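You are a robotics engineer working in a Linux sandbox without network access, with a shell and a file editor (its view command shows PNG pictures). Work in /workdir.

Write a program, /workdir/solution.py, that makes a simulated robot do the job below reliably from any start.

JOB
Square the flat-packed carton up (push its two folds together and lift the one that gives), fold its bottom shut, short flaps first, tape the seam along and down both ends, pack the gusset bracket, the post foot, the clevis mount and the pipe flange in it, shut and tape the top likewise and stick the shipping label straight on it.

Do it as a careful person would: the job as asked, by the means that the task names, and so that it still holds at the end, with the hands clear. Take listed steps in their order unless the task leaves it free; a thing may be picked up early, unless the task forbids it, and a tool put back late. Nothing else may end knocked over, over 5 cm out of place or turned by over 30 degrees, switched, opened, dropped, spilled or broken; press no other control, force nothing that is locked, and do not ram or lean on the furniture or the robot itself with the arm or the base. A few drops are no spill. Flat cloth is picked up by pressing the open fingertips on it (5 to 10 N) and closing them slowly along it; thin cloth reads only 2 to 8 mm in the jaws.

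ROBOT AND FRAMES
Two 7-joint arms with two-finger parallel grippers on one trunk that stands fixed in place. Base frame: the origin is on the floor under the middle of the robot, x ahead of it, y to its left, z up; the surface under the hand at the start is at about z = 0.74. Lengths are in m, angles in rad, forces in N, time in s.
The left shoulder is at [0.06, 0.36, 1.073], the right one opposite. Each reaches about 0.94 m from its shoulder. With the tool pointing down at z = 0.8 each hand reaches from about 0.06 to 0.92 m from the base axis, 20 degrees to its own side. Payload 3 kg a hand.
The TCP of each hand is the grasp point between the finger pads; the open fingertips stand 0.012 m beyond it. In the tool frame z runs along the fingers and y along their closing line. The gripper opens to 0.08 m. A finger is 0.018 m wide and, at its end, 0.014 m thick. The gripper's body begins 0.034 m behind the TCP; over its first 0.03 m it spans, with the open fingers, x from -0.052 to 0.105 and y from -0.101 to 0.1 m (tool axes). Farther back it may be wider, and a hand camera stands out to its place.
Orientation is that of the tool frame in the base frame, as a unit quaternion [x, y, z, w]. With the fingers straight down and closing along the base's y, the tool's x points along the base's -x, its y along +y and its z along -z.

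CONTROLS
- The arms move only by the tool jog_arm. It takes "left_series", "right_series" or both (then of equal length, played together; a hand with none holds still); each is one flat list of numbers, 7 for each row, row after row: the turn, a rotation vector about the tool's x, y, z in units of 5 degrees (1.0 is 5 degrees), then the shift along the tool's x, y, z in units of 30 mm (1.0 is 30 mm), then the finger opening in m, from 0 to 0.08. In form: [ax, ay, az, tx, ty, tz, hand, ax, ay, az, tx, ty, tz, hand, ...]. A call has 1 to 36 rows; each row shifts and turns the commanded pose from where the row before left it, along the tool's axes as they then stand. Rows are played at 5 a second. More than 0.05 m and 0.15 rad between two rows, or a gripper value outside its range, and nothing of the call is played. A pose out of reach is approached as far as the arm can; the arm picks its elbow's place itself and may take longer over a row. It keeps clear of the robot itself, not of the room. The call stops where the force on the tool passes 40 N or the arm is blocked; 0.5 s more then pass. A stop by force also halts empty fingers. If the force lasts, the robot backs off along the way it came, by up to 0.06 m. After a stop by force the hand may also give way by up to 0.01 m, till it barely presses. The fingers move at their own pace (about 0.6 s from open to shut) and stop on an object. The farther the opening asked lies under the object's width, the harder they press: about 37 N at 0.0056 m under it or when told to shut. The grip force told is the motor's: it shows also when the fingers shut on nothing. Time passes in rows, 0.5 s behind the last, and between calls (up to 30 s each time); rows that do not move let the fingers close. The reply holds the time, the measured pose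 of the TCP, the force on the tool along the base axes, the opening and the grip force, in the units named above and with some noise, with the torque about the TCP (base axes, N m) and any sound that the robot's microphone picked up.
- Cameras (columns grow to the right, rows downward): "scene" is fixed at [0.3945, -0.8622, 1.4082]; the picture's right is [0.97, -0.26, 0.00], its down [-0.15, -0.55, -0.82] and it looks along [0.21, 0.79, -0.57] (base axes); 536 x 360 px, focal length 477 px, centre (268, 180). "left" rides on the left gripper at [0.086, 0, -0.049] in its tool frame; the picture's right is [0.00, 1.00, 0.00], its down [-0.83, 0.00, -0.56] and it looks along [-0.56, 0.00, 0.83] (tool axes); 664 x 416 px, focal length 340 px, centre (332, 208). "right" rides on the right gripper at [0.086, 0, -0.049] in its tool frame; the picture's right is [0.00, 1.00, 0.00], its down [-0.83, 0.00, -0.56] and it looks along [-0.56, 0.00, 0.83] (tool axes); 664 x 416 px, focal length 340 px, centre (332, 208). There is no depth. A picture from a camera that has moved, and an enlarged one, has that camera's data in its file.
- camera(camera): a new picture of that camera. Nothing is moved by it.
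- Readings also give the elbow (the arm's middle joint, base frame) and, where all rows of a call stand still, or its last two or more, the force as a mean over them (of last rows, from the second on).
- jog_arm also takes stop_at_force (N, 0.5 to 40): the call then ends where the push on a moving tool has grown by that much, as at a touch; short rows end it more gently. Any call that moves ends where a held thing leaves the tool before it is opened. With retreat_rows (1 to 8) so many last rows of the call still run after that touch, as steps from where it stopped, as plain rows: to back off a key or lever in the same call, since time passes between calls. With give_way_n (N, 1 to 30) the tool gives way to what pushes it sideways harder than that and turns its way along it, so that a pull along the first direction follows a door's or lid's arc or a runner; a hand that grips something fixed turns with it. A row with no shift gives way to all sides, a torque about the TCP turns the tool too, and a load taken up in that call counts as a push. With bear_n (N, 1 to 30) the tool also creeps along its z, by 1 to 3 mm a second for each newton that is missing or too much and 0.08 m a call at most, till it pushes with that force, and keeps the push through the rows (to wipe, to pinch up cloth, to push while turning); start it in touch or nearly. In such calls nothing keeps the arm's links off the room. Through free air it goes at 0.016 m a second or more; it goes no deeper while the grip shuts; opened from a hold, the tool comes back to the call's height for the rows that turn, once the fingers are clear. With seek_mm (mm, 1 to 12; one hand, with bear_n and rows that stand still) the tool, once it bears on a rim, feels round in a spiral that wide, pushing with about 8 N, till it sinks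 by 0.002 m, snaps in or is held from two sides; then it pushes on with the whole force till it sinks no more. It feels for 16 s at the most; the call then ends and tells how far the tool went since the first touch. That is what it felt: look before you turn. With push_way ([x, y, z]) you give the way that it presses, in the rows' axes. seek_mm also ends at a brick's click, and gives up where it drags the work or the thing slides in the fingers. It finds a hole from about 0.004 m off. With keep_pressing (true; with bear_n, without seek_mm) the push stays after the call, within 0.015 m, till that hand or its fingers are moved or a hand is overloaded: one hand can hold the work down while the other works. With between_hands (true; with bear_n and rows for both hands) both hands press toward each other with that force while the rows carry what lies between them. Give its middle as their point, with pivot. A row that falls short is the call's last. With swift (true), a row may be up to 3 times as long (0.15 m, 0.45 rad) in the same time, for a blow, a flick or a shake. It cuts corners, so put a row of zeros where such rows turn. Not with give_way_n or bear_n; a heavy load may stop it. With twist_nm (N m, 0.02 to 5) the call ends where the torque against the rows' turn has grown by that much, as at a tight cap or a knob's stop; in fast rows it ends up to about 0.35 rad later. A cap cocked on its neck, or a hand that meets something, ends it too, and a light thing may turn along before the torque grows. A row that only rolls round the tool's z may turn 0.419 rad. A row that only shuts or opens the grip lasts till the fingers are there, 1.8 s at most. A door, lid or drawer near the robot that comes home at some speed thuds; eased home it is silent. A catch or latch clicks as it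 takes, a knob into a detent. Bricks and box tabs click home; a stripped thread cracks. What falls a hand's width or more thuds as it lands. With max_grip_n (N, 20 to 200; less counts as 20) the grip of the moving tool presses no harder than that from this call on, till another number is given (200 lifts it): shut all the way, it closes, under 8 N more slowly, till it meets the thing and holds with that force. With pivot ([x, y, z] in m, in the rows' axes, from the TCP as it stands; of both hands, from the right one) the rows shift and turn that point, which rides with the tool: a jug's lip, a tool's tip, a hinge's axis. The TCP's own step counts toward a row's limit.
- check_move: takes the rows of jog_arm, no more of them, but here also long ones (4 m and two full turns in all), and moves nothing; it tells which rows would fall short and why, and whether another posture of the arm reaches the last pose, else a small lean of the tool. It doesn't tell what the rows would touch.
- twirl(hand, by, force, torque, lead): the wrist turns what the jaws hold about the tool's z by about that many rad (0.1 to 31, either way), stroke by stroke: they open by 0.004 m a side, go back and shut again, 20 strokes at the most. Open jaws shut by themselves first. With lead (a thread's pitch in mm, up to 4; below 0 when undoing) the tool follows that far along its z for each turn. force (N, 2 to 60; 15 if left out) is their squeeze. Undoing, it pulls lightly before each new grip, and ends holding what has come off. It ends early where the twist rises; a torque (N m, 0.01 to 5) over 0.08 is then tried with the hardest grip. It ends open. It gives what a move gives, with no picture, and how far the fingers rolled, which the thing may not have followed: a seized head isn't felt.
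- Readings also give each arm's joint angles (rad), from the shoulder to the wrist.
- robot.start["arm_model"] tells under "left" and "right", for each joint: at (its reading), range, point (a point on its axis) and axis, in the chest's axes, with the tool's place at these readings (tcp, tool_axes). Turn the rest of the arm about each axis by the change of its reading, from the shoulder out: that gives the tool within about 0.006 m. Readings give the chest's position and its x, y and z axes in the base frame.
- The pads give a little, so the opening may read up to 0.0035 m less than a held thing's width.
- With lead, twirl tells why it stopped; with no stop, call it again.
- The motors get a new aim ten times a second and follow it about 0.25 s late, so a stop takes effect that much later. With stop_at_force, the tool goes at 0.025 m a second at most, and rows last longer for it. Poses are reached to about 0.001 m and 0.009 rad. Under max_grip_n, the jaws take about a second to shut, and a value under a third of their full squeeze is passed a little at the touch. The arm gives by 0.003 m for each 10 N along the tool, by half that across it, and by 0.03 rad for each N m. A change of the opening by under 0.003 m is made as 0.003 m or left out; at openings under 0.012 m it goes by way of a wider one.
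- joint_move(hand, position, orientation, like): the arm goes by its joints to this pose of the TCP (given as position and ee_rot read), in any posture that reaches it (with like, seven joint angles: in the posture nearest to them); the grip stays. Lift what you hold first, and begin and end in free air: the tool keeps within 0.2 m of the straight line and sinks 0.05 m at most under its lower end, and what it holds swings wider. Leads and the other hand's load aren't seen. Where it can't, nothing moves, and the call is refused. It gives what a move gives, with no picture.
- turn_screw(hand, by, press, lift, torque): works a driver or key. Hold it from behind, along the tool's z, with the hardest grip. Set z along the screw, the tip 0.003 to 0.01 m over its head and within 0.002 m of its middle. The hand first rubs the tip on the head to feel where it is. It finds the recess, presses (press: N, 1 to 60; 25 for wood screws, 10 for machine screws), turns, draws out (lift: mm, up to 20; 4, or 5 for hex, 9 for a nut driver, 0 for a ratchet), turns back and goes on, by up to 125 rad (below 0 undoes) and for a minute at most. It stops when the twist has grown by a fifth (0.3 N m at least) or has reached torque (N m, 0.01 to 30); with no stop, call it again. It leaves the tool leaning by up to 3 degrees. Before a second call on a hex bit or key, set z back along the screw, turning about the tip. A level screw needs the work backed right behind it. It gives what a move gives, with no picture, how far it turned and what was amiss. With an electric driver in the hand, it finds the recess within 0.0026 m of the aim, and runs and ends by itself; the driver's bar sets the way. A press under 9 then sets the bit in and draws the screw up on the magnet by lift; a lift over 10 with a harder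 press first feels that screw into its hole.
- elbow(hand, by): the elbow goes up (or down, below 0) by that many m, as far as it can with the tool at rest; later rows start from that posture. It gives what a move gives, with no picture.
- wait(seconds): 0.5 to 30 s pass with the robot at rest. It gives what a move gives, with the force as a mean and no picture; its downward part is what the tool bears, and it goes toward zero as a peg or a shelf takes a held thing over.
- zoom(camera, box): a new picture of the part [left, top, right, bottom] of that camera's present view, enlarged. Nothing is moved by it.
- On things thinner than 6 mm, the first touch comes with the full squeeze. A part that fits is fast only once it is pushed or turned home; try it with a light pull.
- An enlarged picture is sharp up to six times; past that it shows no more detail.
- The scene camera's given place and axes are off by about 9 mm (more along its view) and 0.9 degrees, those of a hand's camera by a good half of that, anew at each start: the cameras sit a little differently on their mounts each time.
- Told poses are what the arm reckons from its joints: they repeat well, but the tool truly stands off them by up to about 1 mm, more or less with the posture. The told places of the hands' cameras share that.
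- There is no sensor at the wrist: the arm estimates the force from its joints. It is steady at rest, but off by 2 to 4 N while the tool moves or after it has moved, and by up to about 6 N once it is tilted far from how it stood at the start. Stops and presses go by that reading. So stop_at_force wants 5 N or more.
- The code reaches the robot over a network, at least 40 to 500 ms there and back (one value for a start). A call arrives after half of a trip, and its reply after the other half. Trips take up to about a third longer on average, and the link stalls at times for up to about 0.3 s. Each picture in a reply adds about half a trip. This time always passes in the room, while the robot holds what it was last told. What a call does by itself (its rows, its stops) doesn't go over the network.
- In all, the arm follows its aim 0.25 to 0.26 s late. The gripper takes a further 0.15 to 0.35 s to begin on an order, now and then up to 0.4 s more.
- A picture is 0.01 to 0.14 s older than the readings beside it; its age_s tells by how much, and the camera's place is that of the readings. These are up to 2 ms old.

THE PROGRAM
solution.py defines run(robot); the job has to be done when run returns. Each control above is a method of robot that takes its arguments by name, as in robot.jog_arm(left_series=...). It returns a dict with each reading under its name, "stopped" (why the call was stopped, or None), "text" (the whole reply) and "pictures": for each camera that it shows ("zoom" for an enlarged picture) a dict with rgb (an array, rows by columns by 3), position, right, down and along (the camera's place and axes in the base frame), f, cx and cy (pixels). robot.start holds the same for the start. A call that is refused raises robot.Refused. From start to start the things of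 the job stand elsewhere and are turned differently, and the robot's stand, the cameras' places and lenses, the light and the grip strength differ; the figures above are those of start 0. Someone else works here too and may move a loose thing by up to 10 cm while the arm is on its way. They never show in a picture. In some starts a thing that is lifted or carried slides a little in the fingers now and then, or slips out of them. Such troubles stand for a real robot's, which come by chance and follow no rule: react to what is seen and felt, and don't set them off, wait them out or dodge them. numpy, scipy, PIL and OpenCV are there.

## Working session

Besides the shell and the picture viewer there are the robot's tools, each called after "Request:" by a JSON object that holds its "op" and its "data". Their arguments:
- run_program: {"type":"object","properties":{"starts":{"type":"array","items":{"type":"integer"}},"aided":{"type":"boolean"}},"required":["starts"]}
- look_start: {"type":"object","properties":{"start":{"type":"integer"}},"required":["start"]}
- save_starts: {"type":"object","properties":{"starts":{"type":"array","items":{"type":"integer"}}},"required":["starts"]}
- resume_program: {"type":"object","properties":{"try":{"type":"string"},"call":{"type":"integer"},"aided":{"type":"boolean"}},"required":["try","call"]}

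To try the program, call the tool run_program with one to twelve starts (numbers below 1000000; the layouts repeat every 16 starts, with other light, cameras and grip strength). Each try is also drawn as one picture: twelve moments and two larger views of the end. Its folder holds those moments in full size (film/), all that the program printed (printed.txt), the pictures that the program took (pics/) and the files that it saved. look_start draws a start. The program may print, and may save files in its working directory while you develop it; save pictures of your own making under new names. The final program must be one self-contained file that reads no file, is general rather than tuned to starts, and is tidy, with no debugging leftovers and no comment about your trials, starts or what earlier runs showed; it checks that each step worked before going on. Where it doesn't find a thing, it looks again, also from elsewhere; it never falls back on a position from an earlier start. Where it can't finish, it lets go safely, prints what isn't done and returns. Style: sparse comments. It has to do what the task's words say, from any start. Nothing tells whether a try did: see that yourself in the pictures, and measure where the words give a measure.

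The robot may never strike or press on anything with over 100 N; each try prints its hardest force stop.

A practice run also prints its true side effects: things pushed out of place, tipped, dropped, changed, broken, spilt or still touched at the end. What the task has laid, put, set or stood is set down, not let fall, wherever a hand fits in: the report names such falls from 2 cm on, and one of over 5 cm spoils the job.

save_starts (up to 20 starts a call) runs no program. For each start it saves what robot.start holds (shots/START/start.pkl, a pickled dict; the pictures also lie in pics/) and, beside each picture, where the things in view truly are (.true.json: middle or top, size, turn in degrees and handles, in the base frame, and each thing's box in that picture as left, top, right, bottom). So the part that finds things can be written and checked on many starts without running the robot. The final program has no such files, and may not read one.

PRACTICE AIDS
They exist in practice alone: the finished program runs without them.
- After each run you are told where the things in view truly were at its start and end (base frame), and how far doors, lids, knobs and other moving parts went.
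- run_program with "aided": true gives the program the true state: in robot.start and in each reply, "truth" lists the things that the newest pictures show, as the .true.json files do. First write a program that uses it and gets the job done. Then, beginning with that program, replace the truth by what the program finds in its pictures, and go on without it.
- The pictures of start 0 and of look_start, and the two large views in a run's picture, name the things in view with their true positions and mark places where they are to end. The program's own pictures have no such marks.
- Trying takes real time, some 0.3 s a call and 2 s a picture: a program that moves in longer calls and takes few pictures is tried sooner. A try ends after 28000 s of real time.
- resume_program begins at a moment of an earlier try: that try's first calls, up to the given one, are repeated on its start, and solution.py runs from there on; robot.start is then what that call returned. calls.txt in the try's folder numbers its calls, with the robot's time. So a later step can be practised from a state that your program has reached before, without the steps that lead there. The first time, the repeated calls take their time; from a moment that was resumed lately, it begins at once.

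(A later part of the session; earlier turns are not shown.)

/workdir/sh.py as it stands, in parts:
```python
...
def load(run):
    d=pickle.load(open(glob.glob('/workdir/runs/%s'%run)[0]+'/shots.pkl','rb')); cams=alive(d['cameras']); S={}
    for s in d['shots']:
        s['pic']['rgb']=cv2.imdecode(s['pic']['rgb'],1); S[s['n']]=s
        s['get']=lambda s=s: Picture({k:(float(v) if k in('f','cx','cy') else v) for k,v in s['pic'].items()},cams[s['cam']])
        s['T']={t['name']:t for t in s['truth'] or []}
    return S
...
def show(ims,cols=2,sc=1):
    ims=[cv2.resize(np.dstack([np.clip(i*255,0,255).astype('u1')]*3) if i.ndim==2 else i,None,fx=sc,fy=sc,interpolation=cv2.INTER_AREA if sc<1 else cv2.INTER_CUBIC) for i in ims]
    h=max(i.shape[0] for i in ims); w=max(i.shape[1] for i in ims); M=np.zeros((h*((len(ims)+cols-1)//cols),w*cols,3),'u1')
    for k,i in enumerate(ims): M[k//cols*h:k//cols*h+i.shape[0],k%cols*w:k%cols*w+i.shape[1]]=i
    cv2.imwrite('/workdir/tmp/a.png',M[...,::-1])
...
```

```bash
cd /workdir; cat dev.py build.py lg.sh sh.py ed.py tmp/v.py
```

```text
# ================= development harness (not part of the final program)
import pickle,zlib,base64,traceback,time as _time
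np.set_printoptions(suppress=True,linewidth=200)
class Proxy:
    def __init__(s,r): s.r=r; s.start=r.start; s.Refused=r.Refused; s.n=0; s.t=r.start['time']; s.truth={}; s.f=open('log.txt','w'); s.states={}; s.shots=[]; s.pic=0
    def log(s,*a): print('%d t%.0f'%(s.n,s.t),*a,file=s.f,flush=True)
    def __getattr__(s,k):
        def call(**kw):
            s.n+=1; r=getattr(s.r,k)(**kw); s.t=r.get('time',s.t)
            if r.get('truth') and k in('camera','zoom'):
                for t in r['truth']: s.truth[t['name'].replace('flat-packed carton','C').strip()]=dict(t,n=s.n)
            if k in('camera','zoom'):
                p=r['pictures'][kw['camera'] if k=='camera' else 'zoom']; f=sys._getframe(); w=[]
                while f: w+=[f.f_code.co_name] if f.f_code.co_name in vars(Job) else []; f=f.f_back
                s.shots.append(dict(n=s.n,cam=kw['camera'],where=w,pic={a:(np.array(v) if a!='rgb' else cv2.imencode('.png',v)[1]) for a,v in p.items()},truth=r.get('truth'),aim=dict(s.job.hands.aim),box=s.job.box and (s.job.box.turns,*s.job.box.values())))
            for l in r['text'].split('\n'):
                if not l.startswith(('left_','right_','time','chest')) and 'joints allow' not in l and not('as much as was asked' in l and sys._getframe(3).f_code.co_name in('set_down','stand_up','lay_gun')) and 'stops so far' not in l and k not in('camera','zoom') and l.strip(): s.log('  >',re.sub(r'the force on the tool |; the commanded pose.*|\(the readings.*?\)|, approached as far as the arm can| by as much as was asked|\(1 is at the shoulder\)','',l)[:150])
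            if k=='jog_arm' and SPY:
                T={t['name']:t for c in SPY for t in s.r.camera(camera=c)['truth']}; b=s.job.box; M=rot(Z,b.yaw).T; p=vec(*r['right_position']); R=Rotation.from_quat(r['right_ee_rot']).as_matrix(); g=T.get('red tape gun'); c=T.get('flat-packed carton')
                s.log('SPY','L' if 'left_series' in kw else 'R',(M@(p+R@vec(-.175,-.033,0)-b.at(0,0))*1000).round(),g and (R.T@(vec(*g['centre'])-p)*1000).round(),c and (c['centre'],c['yaw']),(M@r['right_force']).round(),(R.T@r['right_moment']).round(2))
            if k=='jog_arm':
                F=[np.linalg.norm(r[h+'_force']) for h in HANDS]; f=sys._getframe()
                while f.f_back and f.f_code.co_name not in vars(Job): f=f.f_back
                for h in HANDS:
                    q=vec(*r[h+'_joint angles'])
                    if h+'_series' in kw and abs(q[:,None]-s.job.hands.arms[h].limits).min()<.06: s.log('  Q',f.f_code.co_name,h,q.round(2))
                if f.f_code.co_name=='run_tape' and 'right_series' in kw and TAPE_LOG:
                    g=sys._getframe()
                    while g.f_back is not f: g=g.f_back
                    b=s.job.box; M=rot(Z,b.yaw).T; p=vec(*r['right_position'])+Rotation.from_quat(r['right_ee_rot']).as_matrix()@f.f_locals['roller']
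                    if g.f_code.co_name!='roll' or TAPE_LOG>1: s.log('  T',g.f_code.co_name,(M@(p-b.at(0,0))*1000).round().astype(int),'shift',(M@f.f_locals['shift']*1000).round().astype(int),'F',(M@r['right_force']).round().astype(int),(M@r['left_force']).round().astype(int),'open %.1f'%(r['right_opening']*1000))
                if 'left_series' in kw and r['left_elbow'][1]>.40: s.log('  E',f.f_code.co_name,np.round(r['left_elbow'],2),np.round(r['left_joint angles'],1))
                if max(F)>FORCE_LOG: s.log('  F',f.f_code.co_name,f.f_lineno,*[np.round(r[h+'_force']).astype(int) for h in HANDS])
            return r
        return call
import sys
SPY=[]; FORCE_LOG=17; TAPE_LOG=1
def carton_truth(t):
    if 'C' not in t: return ''
    s='C%s y%.0f t%s '%(np.round(t['C']['centre'],3),t['C']['yaw'],t['C']['tilt'])
    for n in sorted(t):
        if 'now' in t[n] and t[n]['n']>=t['C']['n']-3 and abs(t[n]['now'])>1.5: s+=''.join(w[0] if w!='bottom' else 'B' for w in n.split()[1:3])+':%.0f '%t[n]['now']
    return s
def rel(P,h,name):
    t=P.truth.get(name); p,R=P.job.hands.pose(h)
    return t and ((R.T@(vec(*t['centre'])-p)*1000).round(),t['yaw'],t.get('tilt'),P.n-t['n'])
def watch(name):
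    f=getattr(Job,name)
    def g(job,*a,**k):
        P=job.hands.robot
        if not name.startswith(('look','follow','metal')):
            P.log(name,*[x if not isinstance(x,tuple) else np.round(x,3) for x in a if isinstance(x,(str,int,tuple)) and name not in('put_gun_back','run_tape')][:2]); h=job.hands; r=h.robot; h.robot=None; reply=h.reply; h.reply={k:v for k,v in reply.items() if k not in('pictures','arm_model','truth')}
            P.states[P.n]=name,zlib.compress(pickle.dumps(plain(job))); h.robot=r; h.reply=reply
        try:
            v=f(job,*a,**k)
            if name=='metal_inside': P.log(' inside',round(float(v),3))
            if name=='raise_gun':
                d=rel(P,'right','red tape gun'); P.log(' droop',round(v,1),d and (d[0],round(heading((-d[0][0],d[0][2])),1),d[-1]),'grip',job.hands.reply['right_finger_force'])
            return v
        except Trouble as t: P.log('!!',name,t); raise
        finally:
            if name in('look_at_box','follow_box') and job.box: P.log(name,job.box.turns,job.box.values()[:2].round(4),job.box.values()[2:].round().astype(int),LAST,'|',carton_truth(P.truth))
            if name=='look_at_lying': P.log(name,job.lying.round(3),LAST,'|',carton_truth(P.truth))
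            if name in('survey','look_for_parts'): P.log(name,job.edge,{n[:4]:(p[:2].round(3).tolist(),n in P.truth and ((p[:2]-P.truth[n]['centre'][:2])*1000).round().tolist()) for n,p in job.parts.items()})
            if name=='take_part': P.log(' took',a[0],'opening',job.hands.opening('left'),LAST,rel(P,'left',a[0]))
    g.__name__=name; setattr(Job,name,g)
def plain(o):
    if type(o).__name__ in('Job','Hands','Arm','Camera','Box'): return ('OBJ',type(o).__name__,plain(vars(o)))
    return {k:plain(v) for k,v in o.items()} if isinstance(o,dict) else o
def alive(o):
    if isinstance(o,tuple) and len(o)==3 and isinstance(o[0],str) and o[0]=='OBJ':
        x=object.__new__(globals()[o[1]]); x.__dict__=alive(o[2]); o[1]=='Camera' and setattr(x,'mount',np.r_[x.mount,0,0][:8]); return x
    return {k:alive(v) for k,v in o.items()} if isinstance(o,dict) else o
LAST=[0]; _fit=fit
def fit(*a,**k):
    r=_fit(*a,**k); LAST[0]=round(float(r[1]),2); return r
for _n in 'survey look_for_parts look_at_box look_at_lying follow_box take_part park slide_flat unfold stand_up shear spread fold_short_flaps shut_and_tape take_gun raise_gun run_tape put_gun_back quarter_turn pack_part metal_inside take_label lay_label'.split()+WATCH:
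    if hasattr(Job,_n): watch(_n)
def run(robot):
    P=Proxy(robot)
    if RESUME:
        n,blob=min(RESUME,key=lambda r:abs(r[0]-robot.start['time']))[1:]; job=alive(pickle.loads(zlib.decompress(base64.b64decode(blob)))); job.hands.robot=P; P.n=n
    else: job=Job(P)
    P.job=job
    try:
        try: main(job,P); P.log('DONE')
        except (Trouble,robot.Refused) as t: print('Stopped',t); P.log('STOPPED',t)
        job.hands.withdraw()
    except Exception: print(traceback.format_exc()[-700:]); P.log(traceback.format_exc()[-900:])
    finally: pickle.dump(P.states,open('states.pkl','wb')); pickle.dump(dict(shots=P.shots,cameras=plain(job.hands.cameras)),open('shots.pkl','wb'))
#!/usr/bin/env python3
"""build.py final | build.py [-r try:call,...] [-w names] ['code using job,P']"""
import sys,glob,pickle,base64,re
src=''.join(open(f).read() for f in sorted(glob.glob('/workdir/src/*.py'))); a=sys.argv[1:]
if a!=['final']:
    R=[]; W=[]
    while a and a[0] in('-r','-w'):
        if a[0]=='-w': W=a[1].split(',')
        else:
            for x in a[1].split(','):
                t,n=x.split(':'); d=glob.glob('/workdir/runs/%s*'%t)[0]; name,b=pickle.load(open(d+'/states.pkl','rb'))[int(n)]
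                tm=float(re.search(r'^%s t(\d+) '%n,open(d+'/log.txt').read(),re.M)[1]); R.append((tm,int(n),base64.b64encode(b).decode())); print(d,name,tm)
        a=a[2:]
    code=a[0] if a else 'for name,step in job.steps(): step()'
    src+='\nRESUME=%r\nWATCH=%r\n'%(R,W)+open('/workdir/dev.py').read()+'def main(job,P):\n'+''.join('    '+l+'\n' for l in code.split('\n'))
compile(src,'solution.py','exec'); open('/workdir/solution.py','w').write(src); print(len(src))
#!/bin/bash
# lg.sh run [regex] : troubles and ends of a batch
for d in /workdir/runs/$1*; do echo "== ${d##*/}"; grep -E "${2:-leant|!!|STOPPED|DONE|Error|limit|reach|blocked|thud|  Q |  E |droop|  F |left the|slid }" $d/log.txt | cut -c1-${W:-170} | head -${N:-14}; grep -vE "^Stopped" $d/printed.txt | cut -c1-120 | head -5; done
"""load shots of a dev run"""
import sys,glob,pickle,os
sys.path.insert(0,'/workdir')
for f in sorted(glob.glob('/workdir/src/*.py')): exec(open(f).read())
np.set_printoptions(suppress=True,linewidth=200)
def alive(o):
    if isinstance(o,tuple) and len(o)==3 and isinstance(o[0],str) and o[0]=='OBJ':
        x=object.__new__(globals()[o[1]]); x.__dict__=alive(o[2]); o[1]=='Camera' and setattr(x,'mount',np.r_[x.mount,0,0][:8]); return x
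    return {k:alive(v) for k,v in o.items()} if isinstance(o,dict) else o
def load(run):
    d=pickle.load(open(glob.glob('/workdir/runs/%s'%run)[0]+'/shots.pkl','rb')); cams=alive(d['cameras']); S={}
    for s in d['shots']:
        s['pic']['rgb']=cv2.imdecode(s['pic']['rgb'],1); S[s['n']]=s
        s['get']=lambda s=s: Picture({k:(float(v) if k in('f','cx','cy') else v) for k,v in s['pic'].items()},cams[s['cam']])
        s['T']={t['name']:t for t in s['truth'] or []}
    return S
def state(run,n):
    import zlib
    return alive(pickle.loads(zlib.decompress(pickle.load(open(glob.glob('/workdir/runs/%s'%run)[0]+'/states.pkl','rb'))[n][1])))
def draw(p,solids,col=(255,0,255),im=None):
    im=p.rgb.copy() if im is None else im; a,b,s,n=outline(p,solids,3); V=np.vstack(solids)
    for u,v in p.project(V[a]+(V[b]-V[a])*s): cv2.circle(im,(int(round(u)),int(round(v))),0,col,-1)
    return im
def show(ims,cols=2,sc=1):
    ims=[cv2.resize(np.dstack([np.clip(i*255,0,255).astype('u1')]*3) if i.ndim==2 else i,None,fx=sc,fy=sc,interpolation=cv2.INTER_AREA if sc<1 else cv2.INTER_CUBIC) for i in ims]
    h=max(i.shape[0] for i in ims); w=max(i.shape[1] for i in ims); M=np.zeros((h*((len(ims)+cols-1)//cols),w*cols,3),'u1')
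    for k,i in enumerate(ims): M[k//cols*h:k//cols*h+i.shape[0],k%cols*w:k%cols*w+i.shape[1]]=i
    cv2.imwrite('/workdir/tmp/a.png',M[...,::-1])
def true_box(s,turns):
    T=s['T']; C='flat-packed carton'
    if C not in T or C+' back wall' not in T: return None
    c=np.mean([T[C]['centre'],T[C+' back wall']['centre']],0); d=np.subtract(T[C+' back wall']['centre'],T[C]['centre'])
    return c,d
"""ed(file, old, new, ...) : checked replacements in src"""
import glob
def ed(f,*pairs):
    f=glob.glob('/workdir/src/%s*'%f)[0] if f.isdigit() else '/workdir/'+f; s=open(f).read()
    for a,b in zip(pairs[::2],pairs[1::2]):
        if s.count(a)!=1: print('!! count',s.count(a),a[:70]); continue
        s=s.replace(a,b)
    open(f,'w').write(s)
def sub(f,start,end,new):
    f=glob.glob('/workdir/src/%s*'%f)[0]; s=open(f).read(); a=s.index(start); b=s.index(end,a+1) if end else len(s); open(f,'w').write(s[:a]+new+s[b:])
exec(open('/workdir/sh.py').read())
S=load(sys.argv[1]); k=int(sys.argv[2])
show([S[n]['pic']['rgb'] for n in list(S)[-k:]],2,float(sys.argv[3]) if sys.argv[3:] else .8)
```

```bash
cd /workdir; for s in 25 27; do echo == $s; grep -vE "^\S+ \S+   >|spread|follow_box" runs/068_start$s/log.txt | grep -E "!!|T |droop|shut_and|run_tape|take_gun|Q |look_at_box|DONE" | cut -c1-175 | awk '/shut_and_tape/{f=1} f' | head -70; done; ls runs/068_start25
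```

```text
== 25
205 t334 shut_and_tape
222 t374 take_gun
234 t394  droop -6.7 (array([-34.,  18.,  -1.]), np.float64(-1.7), 0) grip 23.1
234 t394 run_tape
236 t398   T press_on_wall [121   0 -43] shift [0 0 0] F [ 0  4 -4] [-2  2  6] open 22.1
239 t407   T press_on_top [98 -1 15] shift [0 0 0] F [-4  3 -3] [0 1 6] open 22.1
240 t408   T press_on_top [98  0 14] shift [ 0  0 -2] F [-4  3  3] [1 1 5] open 22.1
246 t428   T press_on_wall [-116    2   -8] shift [0 0 0] F [-8  3 -4] [4 1 7] open 22.1
247 t429   T press_on_wall [-114    2   -8] shift [3 0 0] F [-10   2  -4] [5 1 7] open 22.1
269 t467 look_at_box 0 [ 0.6083 -0.1877] [-24  89  85  84  86  87] [0.8] | C[ 0.575 -0.257  0.866] y-24 t90 bB:90 bw:92 fB:90 lB:90 lw:88 rB:90 rw:88 
269 t467 shut_and_tape
285 t507 take_gun
297 t528  droop -6.3 (array([-34.,  18.,  -1.]), np.float64(-1.7), 0) grip 22.5
297 t528 run_tape
299 t532   T press_on_wall [122   0 -42] shift [0 0 0] F [ 0  6 -3] [2 1 6] open 22.1
302 t541   T press_on_top [97  1 16] shift [-2  0  0] F [-4  3 -4] [3 1 6] open 21.8
303 t541   T press_on_top [97  1 14] shift [-2  0 -2] F [-5  5 -4] [3 1 6] open 21.8
304 t542   T press_on_top [97  1 14] shift [-2  0 -4] F [-5  4  4] [4 1 6] open 21.8
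309 t562   Q run_tape right [-1.85  0.32  2.24  2.98  2.25  1.17 -1.19]
310 t564   T press_on_wall [-117    2   -4] shift [-2  0  0] F [-6  5 -4] [4 1 9] open 22.1
311 t564   T press_on_wall [-114    3   -5] shift [3 0 0] F [-10   5  -1] [ 6 -1  8] open 22.1
312 t565   T press_on_wall [-110    2   -4] shift [7 0 0] F [-10   5  -3] [6 0 9] open 22.7
334 t603 look_at_box 0 [ 0.6151 -0.1867] [-21  89  85  84  87  85] [0.78] | C[ 0.586 -0.257  0.866] y-21 t90 bB:90 bw:92 fB:90 lB:90 lw:88 rB:90 rw:88 
353 t645 look_at_box 1 [ 0.577  -0.1733] [-24  93   5   0   2  -1] [0.25] | C[ 0.546 -0.246  0.848] y66 t87 bB:90 bw:92 fB:90 lB:90 lw:88 
372 t686 look_at_box 2 [ 0.5755 -0.1774] [-26  94   1   0   1   1] [0.88] | C[ 0.545 -0.247  0.792] y154 t90 bB:90 bw:93 rB:90 rw:87 
387 t711 look_at_box 2 [ 0.5744 -0.1764] [-26  94   2   0 -69 -68] [0.92] | C[ 0.544 -0.248  0.792] y154 t90 bB:90 bt:-68 bw:93 ft:-68 rB:90 rw:87 
401 t734 look_at_box 2 [ 0.5766 -0.1771] [-28  93 -67 -72 -68 -68] [0.93] | C[ 0.543 -0.247  0.792] y152 t90 bt:-68 bw:93 ft:-68 lt:-71 lw:87 rB:90 rt:-67 rw:87 
414 t751 !! pack_part what was held has left the fingers
435 t782 !! pack_part what was held has left the fingers
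530 t918 look_at_box 2 [ 0.5755 -0.1784] [-28  93 -67 -72 -68 -68] [0.94] | C[ 0.543 -0.249  0.792] y152 t90 bt:-68 bw:93 ft:-68 lt:-71 lw:87 rB:90 rt:-67 rw:87 
544 t944 look_at_box 2 [ 0.5756 -0.1783] [-29  94  61  73 -68 -68] [0.98] | C[ 0.542 -0.248  0.792] y152 t90 bt:-68 bw:93 ft:-68 lt:53 lw:87 rB:90 rt:55 rw:87 
544 t944 shut_and_tape
560 t986 take_gun
572 t1006  droop -8.4 (array([-35.,  18.,  -1.]), np.float64(-1.6), 0) grip 22.8
572 t1006 run_tape
574 t1010   T press_on_wall [121  -1 -42] shift [0 0 0] F [-2  4 -2] [-1  5  9] open 22.1
576 t1017 !! run_tape the tape has not taken
586 t1035 !! shut_and_tape the tape has not taken
594 t1045 look_at_box 2 [ 0.5732 -0.1786] [-28  94  91  90  37  37] [0.97] | C[ 0.54  -0.248  0.792] y152 t90 bt:36 bw:92 ft:36 lt:88 lw:88 rB:90 rt:88 rw:88 
594 t1045 shut_and_tape
609 t1083 take_gun
621 t1103  droop -9.4 (array([-35.,  18.,  -3.]), np.float64(-4.9), 0) grip 23.0
621 t1103 run_tape
623 t1108   T press_on_wall [122   0 -43] shift [0 0 0] F [-1  4 -3] [0 5 9] open 22.1
626 t1116   T press_on_top [100   1  15] shift [0 0 0] F [-5  7 -3] [1 4 9] open 21.8
627 t1117   T press_on_top [100   1  14] shift [ 0  0 -2] F [-5  5  1] [2 4 8] open 21.8
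633 t1138   T press_on_wall [-117    1   -7] shift [0 0 0] F [-9  4 -3] [ 2 -1  6] open 22.7
655 t1176 look_at_box 2 [ 0.5742 -0.1793] [-28  94  91  91  87  93] [0.89] | C[ 0.541 -0.249  0.792] y152 t90 bt:90 bw:92 ft:90 lt:90 lw:88 rB:90 rt:90 rw:88 
655 t1176 shut_and_tape
670 t1214 take_gun
682 t1234  droop -9.6 (array([-34.,  18.,  -2.]), np.float64(-3.4), 0) grip 22.7
682 t1234 run_tape
684 t1239   T press_on_wall [121   1 -43] shift [0 0 0] F [-2  6 -2] [1 3 9] open 22.1
687 t1247   T press_on_top [99  1 16] shift [0 0 0] F [-5  3 -3] [1 3 9] open 21.8
688 t1248   T press_on_top [99  1 14] shift [ 0  0 -2] F [-6  2 -3] [1 3 9] open 21.8
689 t1248   T press_on_top [99  1 14] shift [ 0  0 -4] F [-6  2  2] [2 3 8] open 21.8
695 t1269   T press_on_wall [-118    2   -6] shift [0 0 0] F [-10   3  -3] [ 3 -1  7] open 22.5
717 t1309 look_at_box 2 [ 0.5754 -0.1799] [-28  94  91  90  92  93] [0.87] | C[ 0.543 -0.249  0.792] y152 t90 bt:90 bw:92 ft:90 lt:90 lw:88 rB:90 rt:90 rw:88 
752 t1376 look_at_box 2 [ 0.5756 -0.1796] [-28  94  91  90  94  95] [0.84] | C[ 0.543 -0.249  0.792] y152 t90 bt:90 bw:92 ft:90 lt:90 lw:88 rB:90 rt:90 rw:88 
752 t1376 DONE
== 27
189 t358 shut_and_tape
206 t404 take_gun
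216 t422 !! raise_gun what was held has left the fingers
218 t426 !! shut_and_tape what was held has left the fingers
226 t437 look_at_box 0 [ 0.5912 -0.1771] [-30  88  80  72  47  49] [0.8] | C[ 0.555 -0.245  0.866] y-30 t90 bB:47 bw:92 fB:45 lB:88 lw:88 rB:89 rw:88 
226 t437 shut_and_tape
242 t480 take_gun
252 t498 !! raise_gun what was held has left the fingers
254 t501 !! shut_and_tape what was held has left the fingers
262 t513 look_at_box 0 [ 0.5823 -0.1737] [-31  88  90  91  47  49] [0.79] | C[ 0.545 -0.241  0.866] y-31 t90 bB:47 bw:92 fB:46 lB:88 lw:88 rB:89 rw:88 
262 t513 shut_and_tape
278 t556 take_gun
290 t580  droop -12.8 (array([-40.,  17.,   9.]), np.float64(12.7), 0) grip 45.3
290 t580 run_tape
292 t585   T press_on_wall [127   0 -45] shift [0 0 0] F [11 -3 -2] [-4  1 10] open 21.8
295 t594   T press_on_top [105   1  18] shift [3 0 0] F [ 2 -4  7] [-3  1 10] open 21.8
301 t616   T press_on_wall [-115    1   -7] shift [3 0 0] F [-5 -4 -4] [ 2 -1  9] open 21.8
323 t659 look_at_box 0 [ 0.5874 -0.1725] [-29  88  86  87  94  93] [0.79] | C[ 0.553 -0.241  0.866] y-28 t90 bB:90 bw:93 fB:90 lB:90 lw:87 rB:90 rw:87 
341 t706 look_at_box 1 [ 0.5764 -0.1734] [-24  92 -11   1   0  -3] [0.3] | C[ 0.546 -0.247  0.848] y65 t87 bB:90 bw:93 fB:90 lB:90 lw:87 rB:90 
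360 t752 look_at_box 2 [ 0.5735 -0.177 ] [-27  93   4   1   3   3] [0.73] | C[ 0.546 -0.248  0.792] y153 t90 bB:90 bw:93 lw:87 rB:90 rw:87 
375 t780 look_at_box 2 [ 0.5735 -0.176 ] [-27  94   3   1 -71 -72] [0.85] | C[ 0.544 -0.247  0.792] y153 t90 bB:90 bt:-70 bw:93 ft:-69 lw:87 rB:90 rw:87 
389 t808 look_at_box 2 [ 0.5698 -0.1778] [-30  93 -70 -73 -71 -71] [0.86] | C[ 0.538 -0.247  0.792] y151 t90 bB:90 bt:-70 bw:93 ft:-68 lt:-70 lw:87 rB:90 rt:-69 rw:87 
417 t857 !! take_part the gusset bracket is not where it was
417 t857 !! pack_part the gusset bracket is not where it was
493 t987 look_at_box 2 [ 0.5693 -0.1773] [-30  93 -70 -73 -70 -71] [0.88] | C[ 0.538 -0.247  0.792] y151 t90 bt:-70 bw:93 ft:-68 lt:-70 lw:87 rB:90 rt:-69 rw:87 
507 t1018 look_at_box 2 [ 0.5675 -0.1763] [-31  94  61  60 -71 -71] [0.82] | C[ 0.535 -0.246  0.792] y150 t90 bt:-70 bw:93 ft:-68 lt:53 lw:87 rB:90 rt:56 rw:87 
507 t1018 shut_and_tape
523 t1065 take_gun
533 t1084 !! raise_gun what was held has left the fingers
535 t1087 !! shut_and_tape what was held has left the fingers
542 t1097 look_at_box 2 [ 0.5651 -0.1766] [-30  93  91  93  39  37] [0.82] | C[ 0.534 -0.246  0.792] y150 t90 bB:90 bt:35 bw:93 ft:36 lt:88 lw:87 rt:88 rw:87 
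542 t1097 shut_and_tape
557 t1140 take_gun
567 t1157 !! take_gun the tape gun is not gripped
567 t1157 take_gun
578 t1174 !! take_gun the tape gun is not gripped
578 t1174 take_gun
589 t1191 !! take_gun the tape gun is not gripped
589 t1191 !! shut_and_tape the tape gun is not gripped
597 t1202 look_at_box 2 [ 0.5652 -0.1773] [-30  93  91  90  39  37] [0.82] | C[ 0.534 -0.247  0.792] y150 t90 bB:90 bt:36 bw:93 ft:36 lt:88 lw:87 rt:88 rw:87 
597 t1202 shut_and_tape
612 t1246 take_gun
624 t1270  droop -5.1 (array([-40.,  17.,  21.]), np.float64(27.7), 0) grip 45.1
624 t1270 run_tape
626 t1275   T press_on_wall [126   1 -43] shift [0 0 0] F [ 6 -2 -3] [-1 -1  5] open 21.8
629 t1283   T press_on_top [106   1  18] shift [2 0 0] F [ 4 -2  8] [ 2 -2  0] open 21.8
634 t1304   Q run_tape right [-1.2   0.23  1.64  3.03  2.44  1.36 -1.24]
635 t1306   Q run_tape right [-1.18  0.31  1.55  3.01  2.38  1.3  -1.29]
635 t1306   T press_on_wall [-110    1   -5] shift [2 0 0] F [-1 -3 -2] [-1 -1  0] open 21.8
636 t1307   Q run_tape right [-1.19  0.38  1.51  2.99  2.33  1.25 -1.31]
636 t1307   T press_on_wall [-103    1   -5] shift [10  0  0] F [-2 -4 -2] [-1  0 -1] open 21.8
637 t1308   Q run_tape right [-1.19  0.37  1.5   2.98  2.31  1.25 -1.3 ]
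637 t1308   T press_on_wall [-95   1  -5] shift [18  0  0] F [-2 -3 -4] [-1  0  0] open 21.8
638 t1310   T press_on_wall [-87   1  -5] shift [26  0  0] F [-3 -4 -2] [-1  0 -1] open 21.8
639 t1311   T press_on_wall [-80   0  -5] shift [33  0  0] F [-2 -2 -3] [-1 -1  0] open 21.8
640 t1313   T press_on_wall [-72   0  -5] shift [40  0  0] F [-4 -4 -2] [-1 -1  0] open 21.8
641 t1317 !! run_tape the roller does not meet the wall
651 t1340 !! shut_and_tape the roller does not meet the wall
659 t1352 look_at_box 2 [ 0.6065 -0.2005] [-32  93  95  91  93  92] [0.8] | C[ 0.573 -0.268  0.792] y148 t90 bt:90 bw:93 ft:90 lt:90 lw:87 rt:90 rw:87 
694 t1430 look_at_box 2 [ 0.6058 -0.1993] [-32  94  96  91  93  93] [0.69] | C[ 0.572 -0.267  0.792] y149 t90 bB:90 bt:90 bw:93 ft:90 lt:90 lw:87 rt:90 rw:87 
694 t1430 DONE
calls.txt
film
film.png
log.txt
pics
printed.txt
shots.pkl
solution.py
states.pkl
```

```bash
cd /workdir; cat > tmp/t1.py <<'E'
exec(open('/workdir/sh.py').read())
S=load('068_start25')
ns=[n for n in S if 'look_at_box' in S[n]['where']]
print(ns)
ims=[]
for n in (267,268,269,653,654,655):
    if n in S: ims.append(S[n]['pic']['rgb']); print(n,S[n]['cam'])
show(ims,2,1)
E
python3 tmp/t1.py; grep -E "heard" runs/068_start25/log.txt | awk '$1>230 && $1<256 || $1>620 && $1<642' | cut -c1-120
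```

```text
[133, 136, 137, 152, 155, 156, 167, 170, 171, 186, 189, 190, 201, 204, 205, 265, 268, 269, 330, 333, 334, 349, 352, 353, 368, 371, 372, 383, 386, 387, 397, 400, 401, 526, 529, 530, 540, 543, 544, 590, 593, 594, 651, 654, 655, 713, 716, 717, 748, 751, 752]
268 left
269 right
654 left
655 right
236 t398   > heard: rip
240 t408   > heard: snap, rip
241 t411   > heard: rip, rip
244 t423   > heard: rip, rip, rip, rip
246 t428   > heard: rip
248 t432   > heard: rip, rip
249 t434   > heard: snap
623 t1108   > heard: rip
627 t1117   > heard: snap, rip
628 t1121   > heard: rip
631 t1132   > heard: rip, rip, rip, rip
633 t1138   > heard: rip
634 t1140   > heard: rip, rip
637 t1147   > heard: snap
```

View /workdir/tmp/a.png

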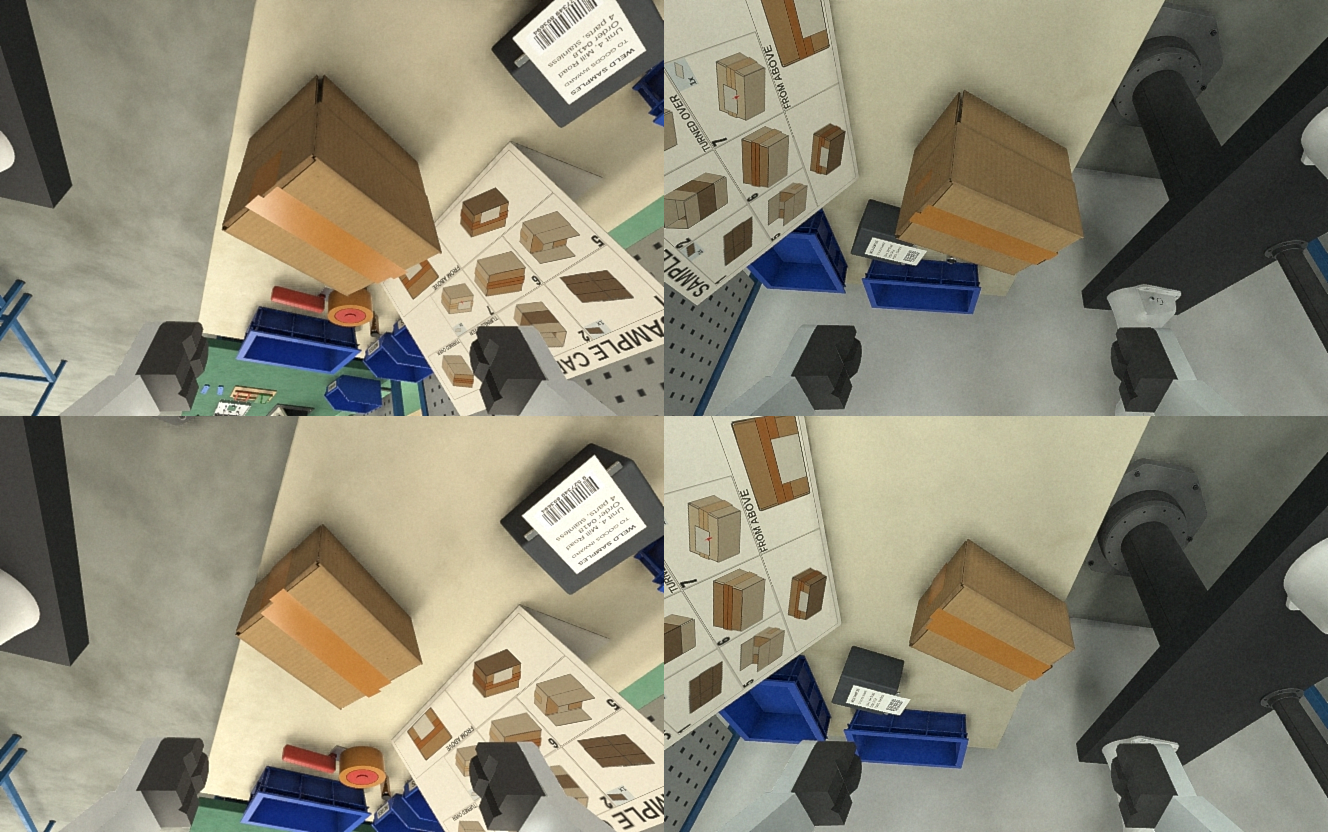

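```bash
cd /workdir; grep -E "heard" runs/068_start25/log.txt | awk '$1>296 && $1<325 || $1>680 && $1<705' | cut -c1-120; for d in runs/068_start* runs/067*; do echo "$d $(grep -m1 -o 'grip [0-9.]*' $d/log.txt)"; awk '/run_tape$/{printf "\n   "; f=1; n0=$1} /put_gun_back/{f=0} f&&/heard/{s=$0; sub(/.*heard: /,"",s); gsub(/rip/,"r",s); gsub(/, /,"",s); gsub(/snap/,"S",s); printf "%d:%s ",$1-n0,s} f&&/T press_on_wall \[ ?1/{printf "[%s %s %s]",$0~/F/?substr($0,index($0,"F ["),12):"",$NF,""}' $d/log.txt; echo; done
cat > tmp/t1.py <<'E'
exec(open('/workdir/sh.py').read())
S=load('068_start25')
ims=[]
for n in (333,334,716,717):
    if n in S: ims.append(S[n]['pic']['rgb'][40:340,150:500]); print(n,S[n]['cam'])
S=load('068_start27')
for n in (658,659):
    if n in S: ims.append(S[n]['pic']['rgb'][40:340,150:500]); print(n,S[n]['cam'])
show(ims,2,1.5)
E
python3 tmp/t1.py
```

```text
299 t532   > heard: rip
300 t536   > heard: rip, rip
304 t542   > heard: rip
305 t546   > heard: rip, rip
308 t557   > heard: rip, rip, rip, rip
311 t564   > heard: rip
313 t568   > heard: rip, rip
314 t571   > heard: snap
684 t1239   > heard: rip
685 t1242   > heard: rip
689 t1248   > heard: rip
690 t1252   > heard: rip, rip
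693 t1264   > heard: rip, rip, rip, rip
695 t1269   > heard: rip
696 t1272   > heard: rip, rip
697 t1274   > heard: snap
runs/068_start17 grip 23.5

   2:r [F [ 2  1 -1] 22.0 ]3:rr 7:rr 10:rrrr 12:r 14:rr 17:S 
   2:r [F [2 1 0] [0 22.0 ]3:rr 6:r 7:rr 10:rrrr 12:r 13:rr 14:SrSr 16:S 
runs/068_start18 grip 40.2

   2:r [F [10  1 -4] 21.8 ]3:r 6:r 7:rr 10:rrrr 12:r 14:rr 15:S 
runs/068_start19 grip 27.9

   [F [ 2  3 -3] 21.8 ]3:r [F [ 6  3 -2] 21.8 ]4:rr 8:r 9:rr 12:rrrr 15:r 17:rr 18:S 
   [F [ 2  2 -2] 21.8 ]3:r [F [ 4  4 -1] 22.1 ]4:r 9:r 10:rr 13:rrrr 15:r 16:rr 17:S 
runs/068_start20 grip 22.1

   2:r [F [ 2 -1 -3] 22.1 ]3:rr 6:r 7:rr 10:rrrr 12:r 15:rr 18:S 
   2:r [F [ 2  0 -2] 22.1 ]3:rr 7:r 8:rr 11:rrrr 13:r 15:rr 18:S 
runs/068_start22 grip 23.0

   2:r [F [ 3 -2 -4] 22.1 ]3:rr 5:r 6:rr 9:rrrr 11:r 14:rr 15:S 
   2:r [F [ 3 -2 -5] 22.1 ]3:rr 6:r 7:rr 10:rrrr 12:r 13:rr 16:S 
runs/068_start24 

runs/068_start25 grip 23.1

   2:r [F [ 0  4 -4] 22.1 ]6:Sr 7:rr 10:rrrr 12:r 14:rr 15:S 
   2:r [F [ 0  6 -3] 22.1 ]3:rr 7:r 8:rr 11:rrrr 14:r 16:rr 17:S 
   [F [-2  4 -2] 22.1 ]
   2:r [F [-1  4 -3] 22.1 ]6:Sr 7:r 10:rrrr 12:r 13:rr 16:S 
   2:r [F [-2  6 -2] 22.1 ]3:r 7:r 8:rr 11:rrrr 13:r 14:rr 15:S 
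runs/068_start27 grip 45.3

   2:r [F [11 -3 -2] 21.8 ]3:rrr 6:rr 9:rrrr 11:r 12:rr 13:S 
   2:r [F [ 6 -2 -3] 21.8 ]3:r 5:r 6:rr 9:rrrr 15:r 17:S 
runs/068_start28 grip 45.0

   [F [-1 -2 -2] 21.9 ]3:r [F [ 2 -2 -2] 21.9 ]4:rr 8:r 9:rr 12:rrrr 14:r 16:rr 17:S 
   [F [ 1 -3 -1] 21.9 ]3:r 8:r 9:rr 12:rrrr 14:r 16:rr 17:S 
runs/068_start29 

runs/067_start15 

   2:r [F [ 8 -1 -7] 22.4 ]3:r 5:r 6:rr 9:rrrr 11:r 13:r 16:S 
333 left
334 right
716 left
717 right
658 left
659 right
```

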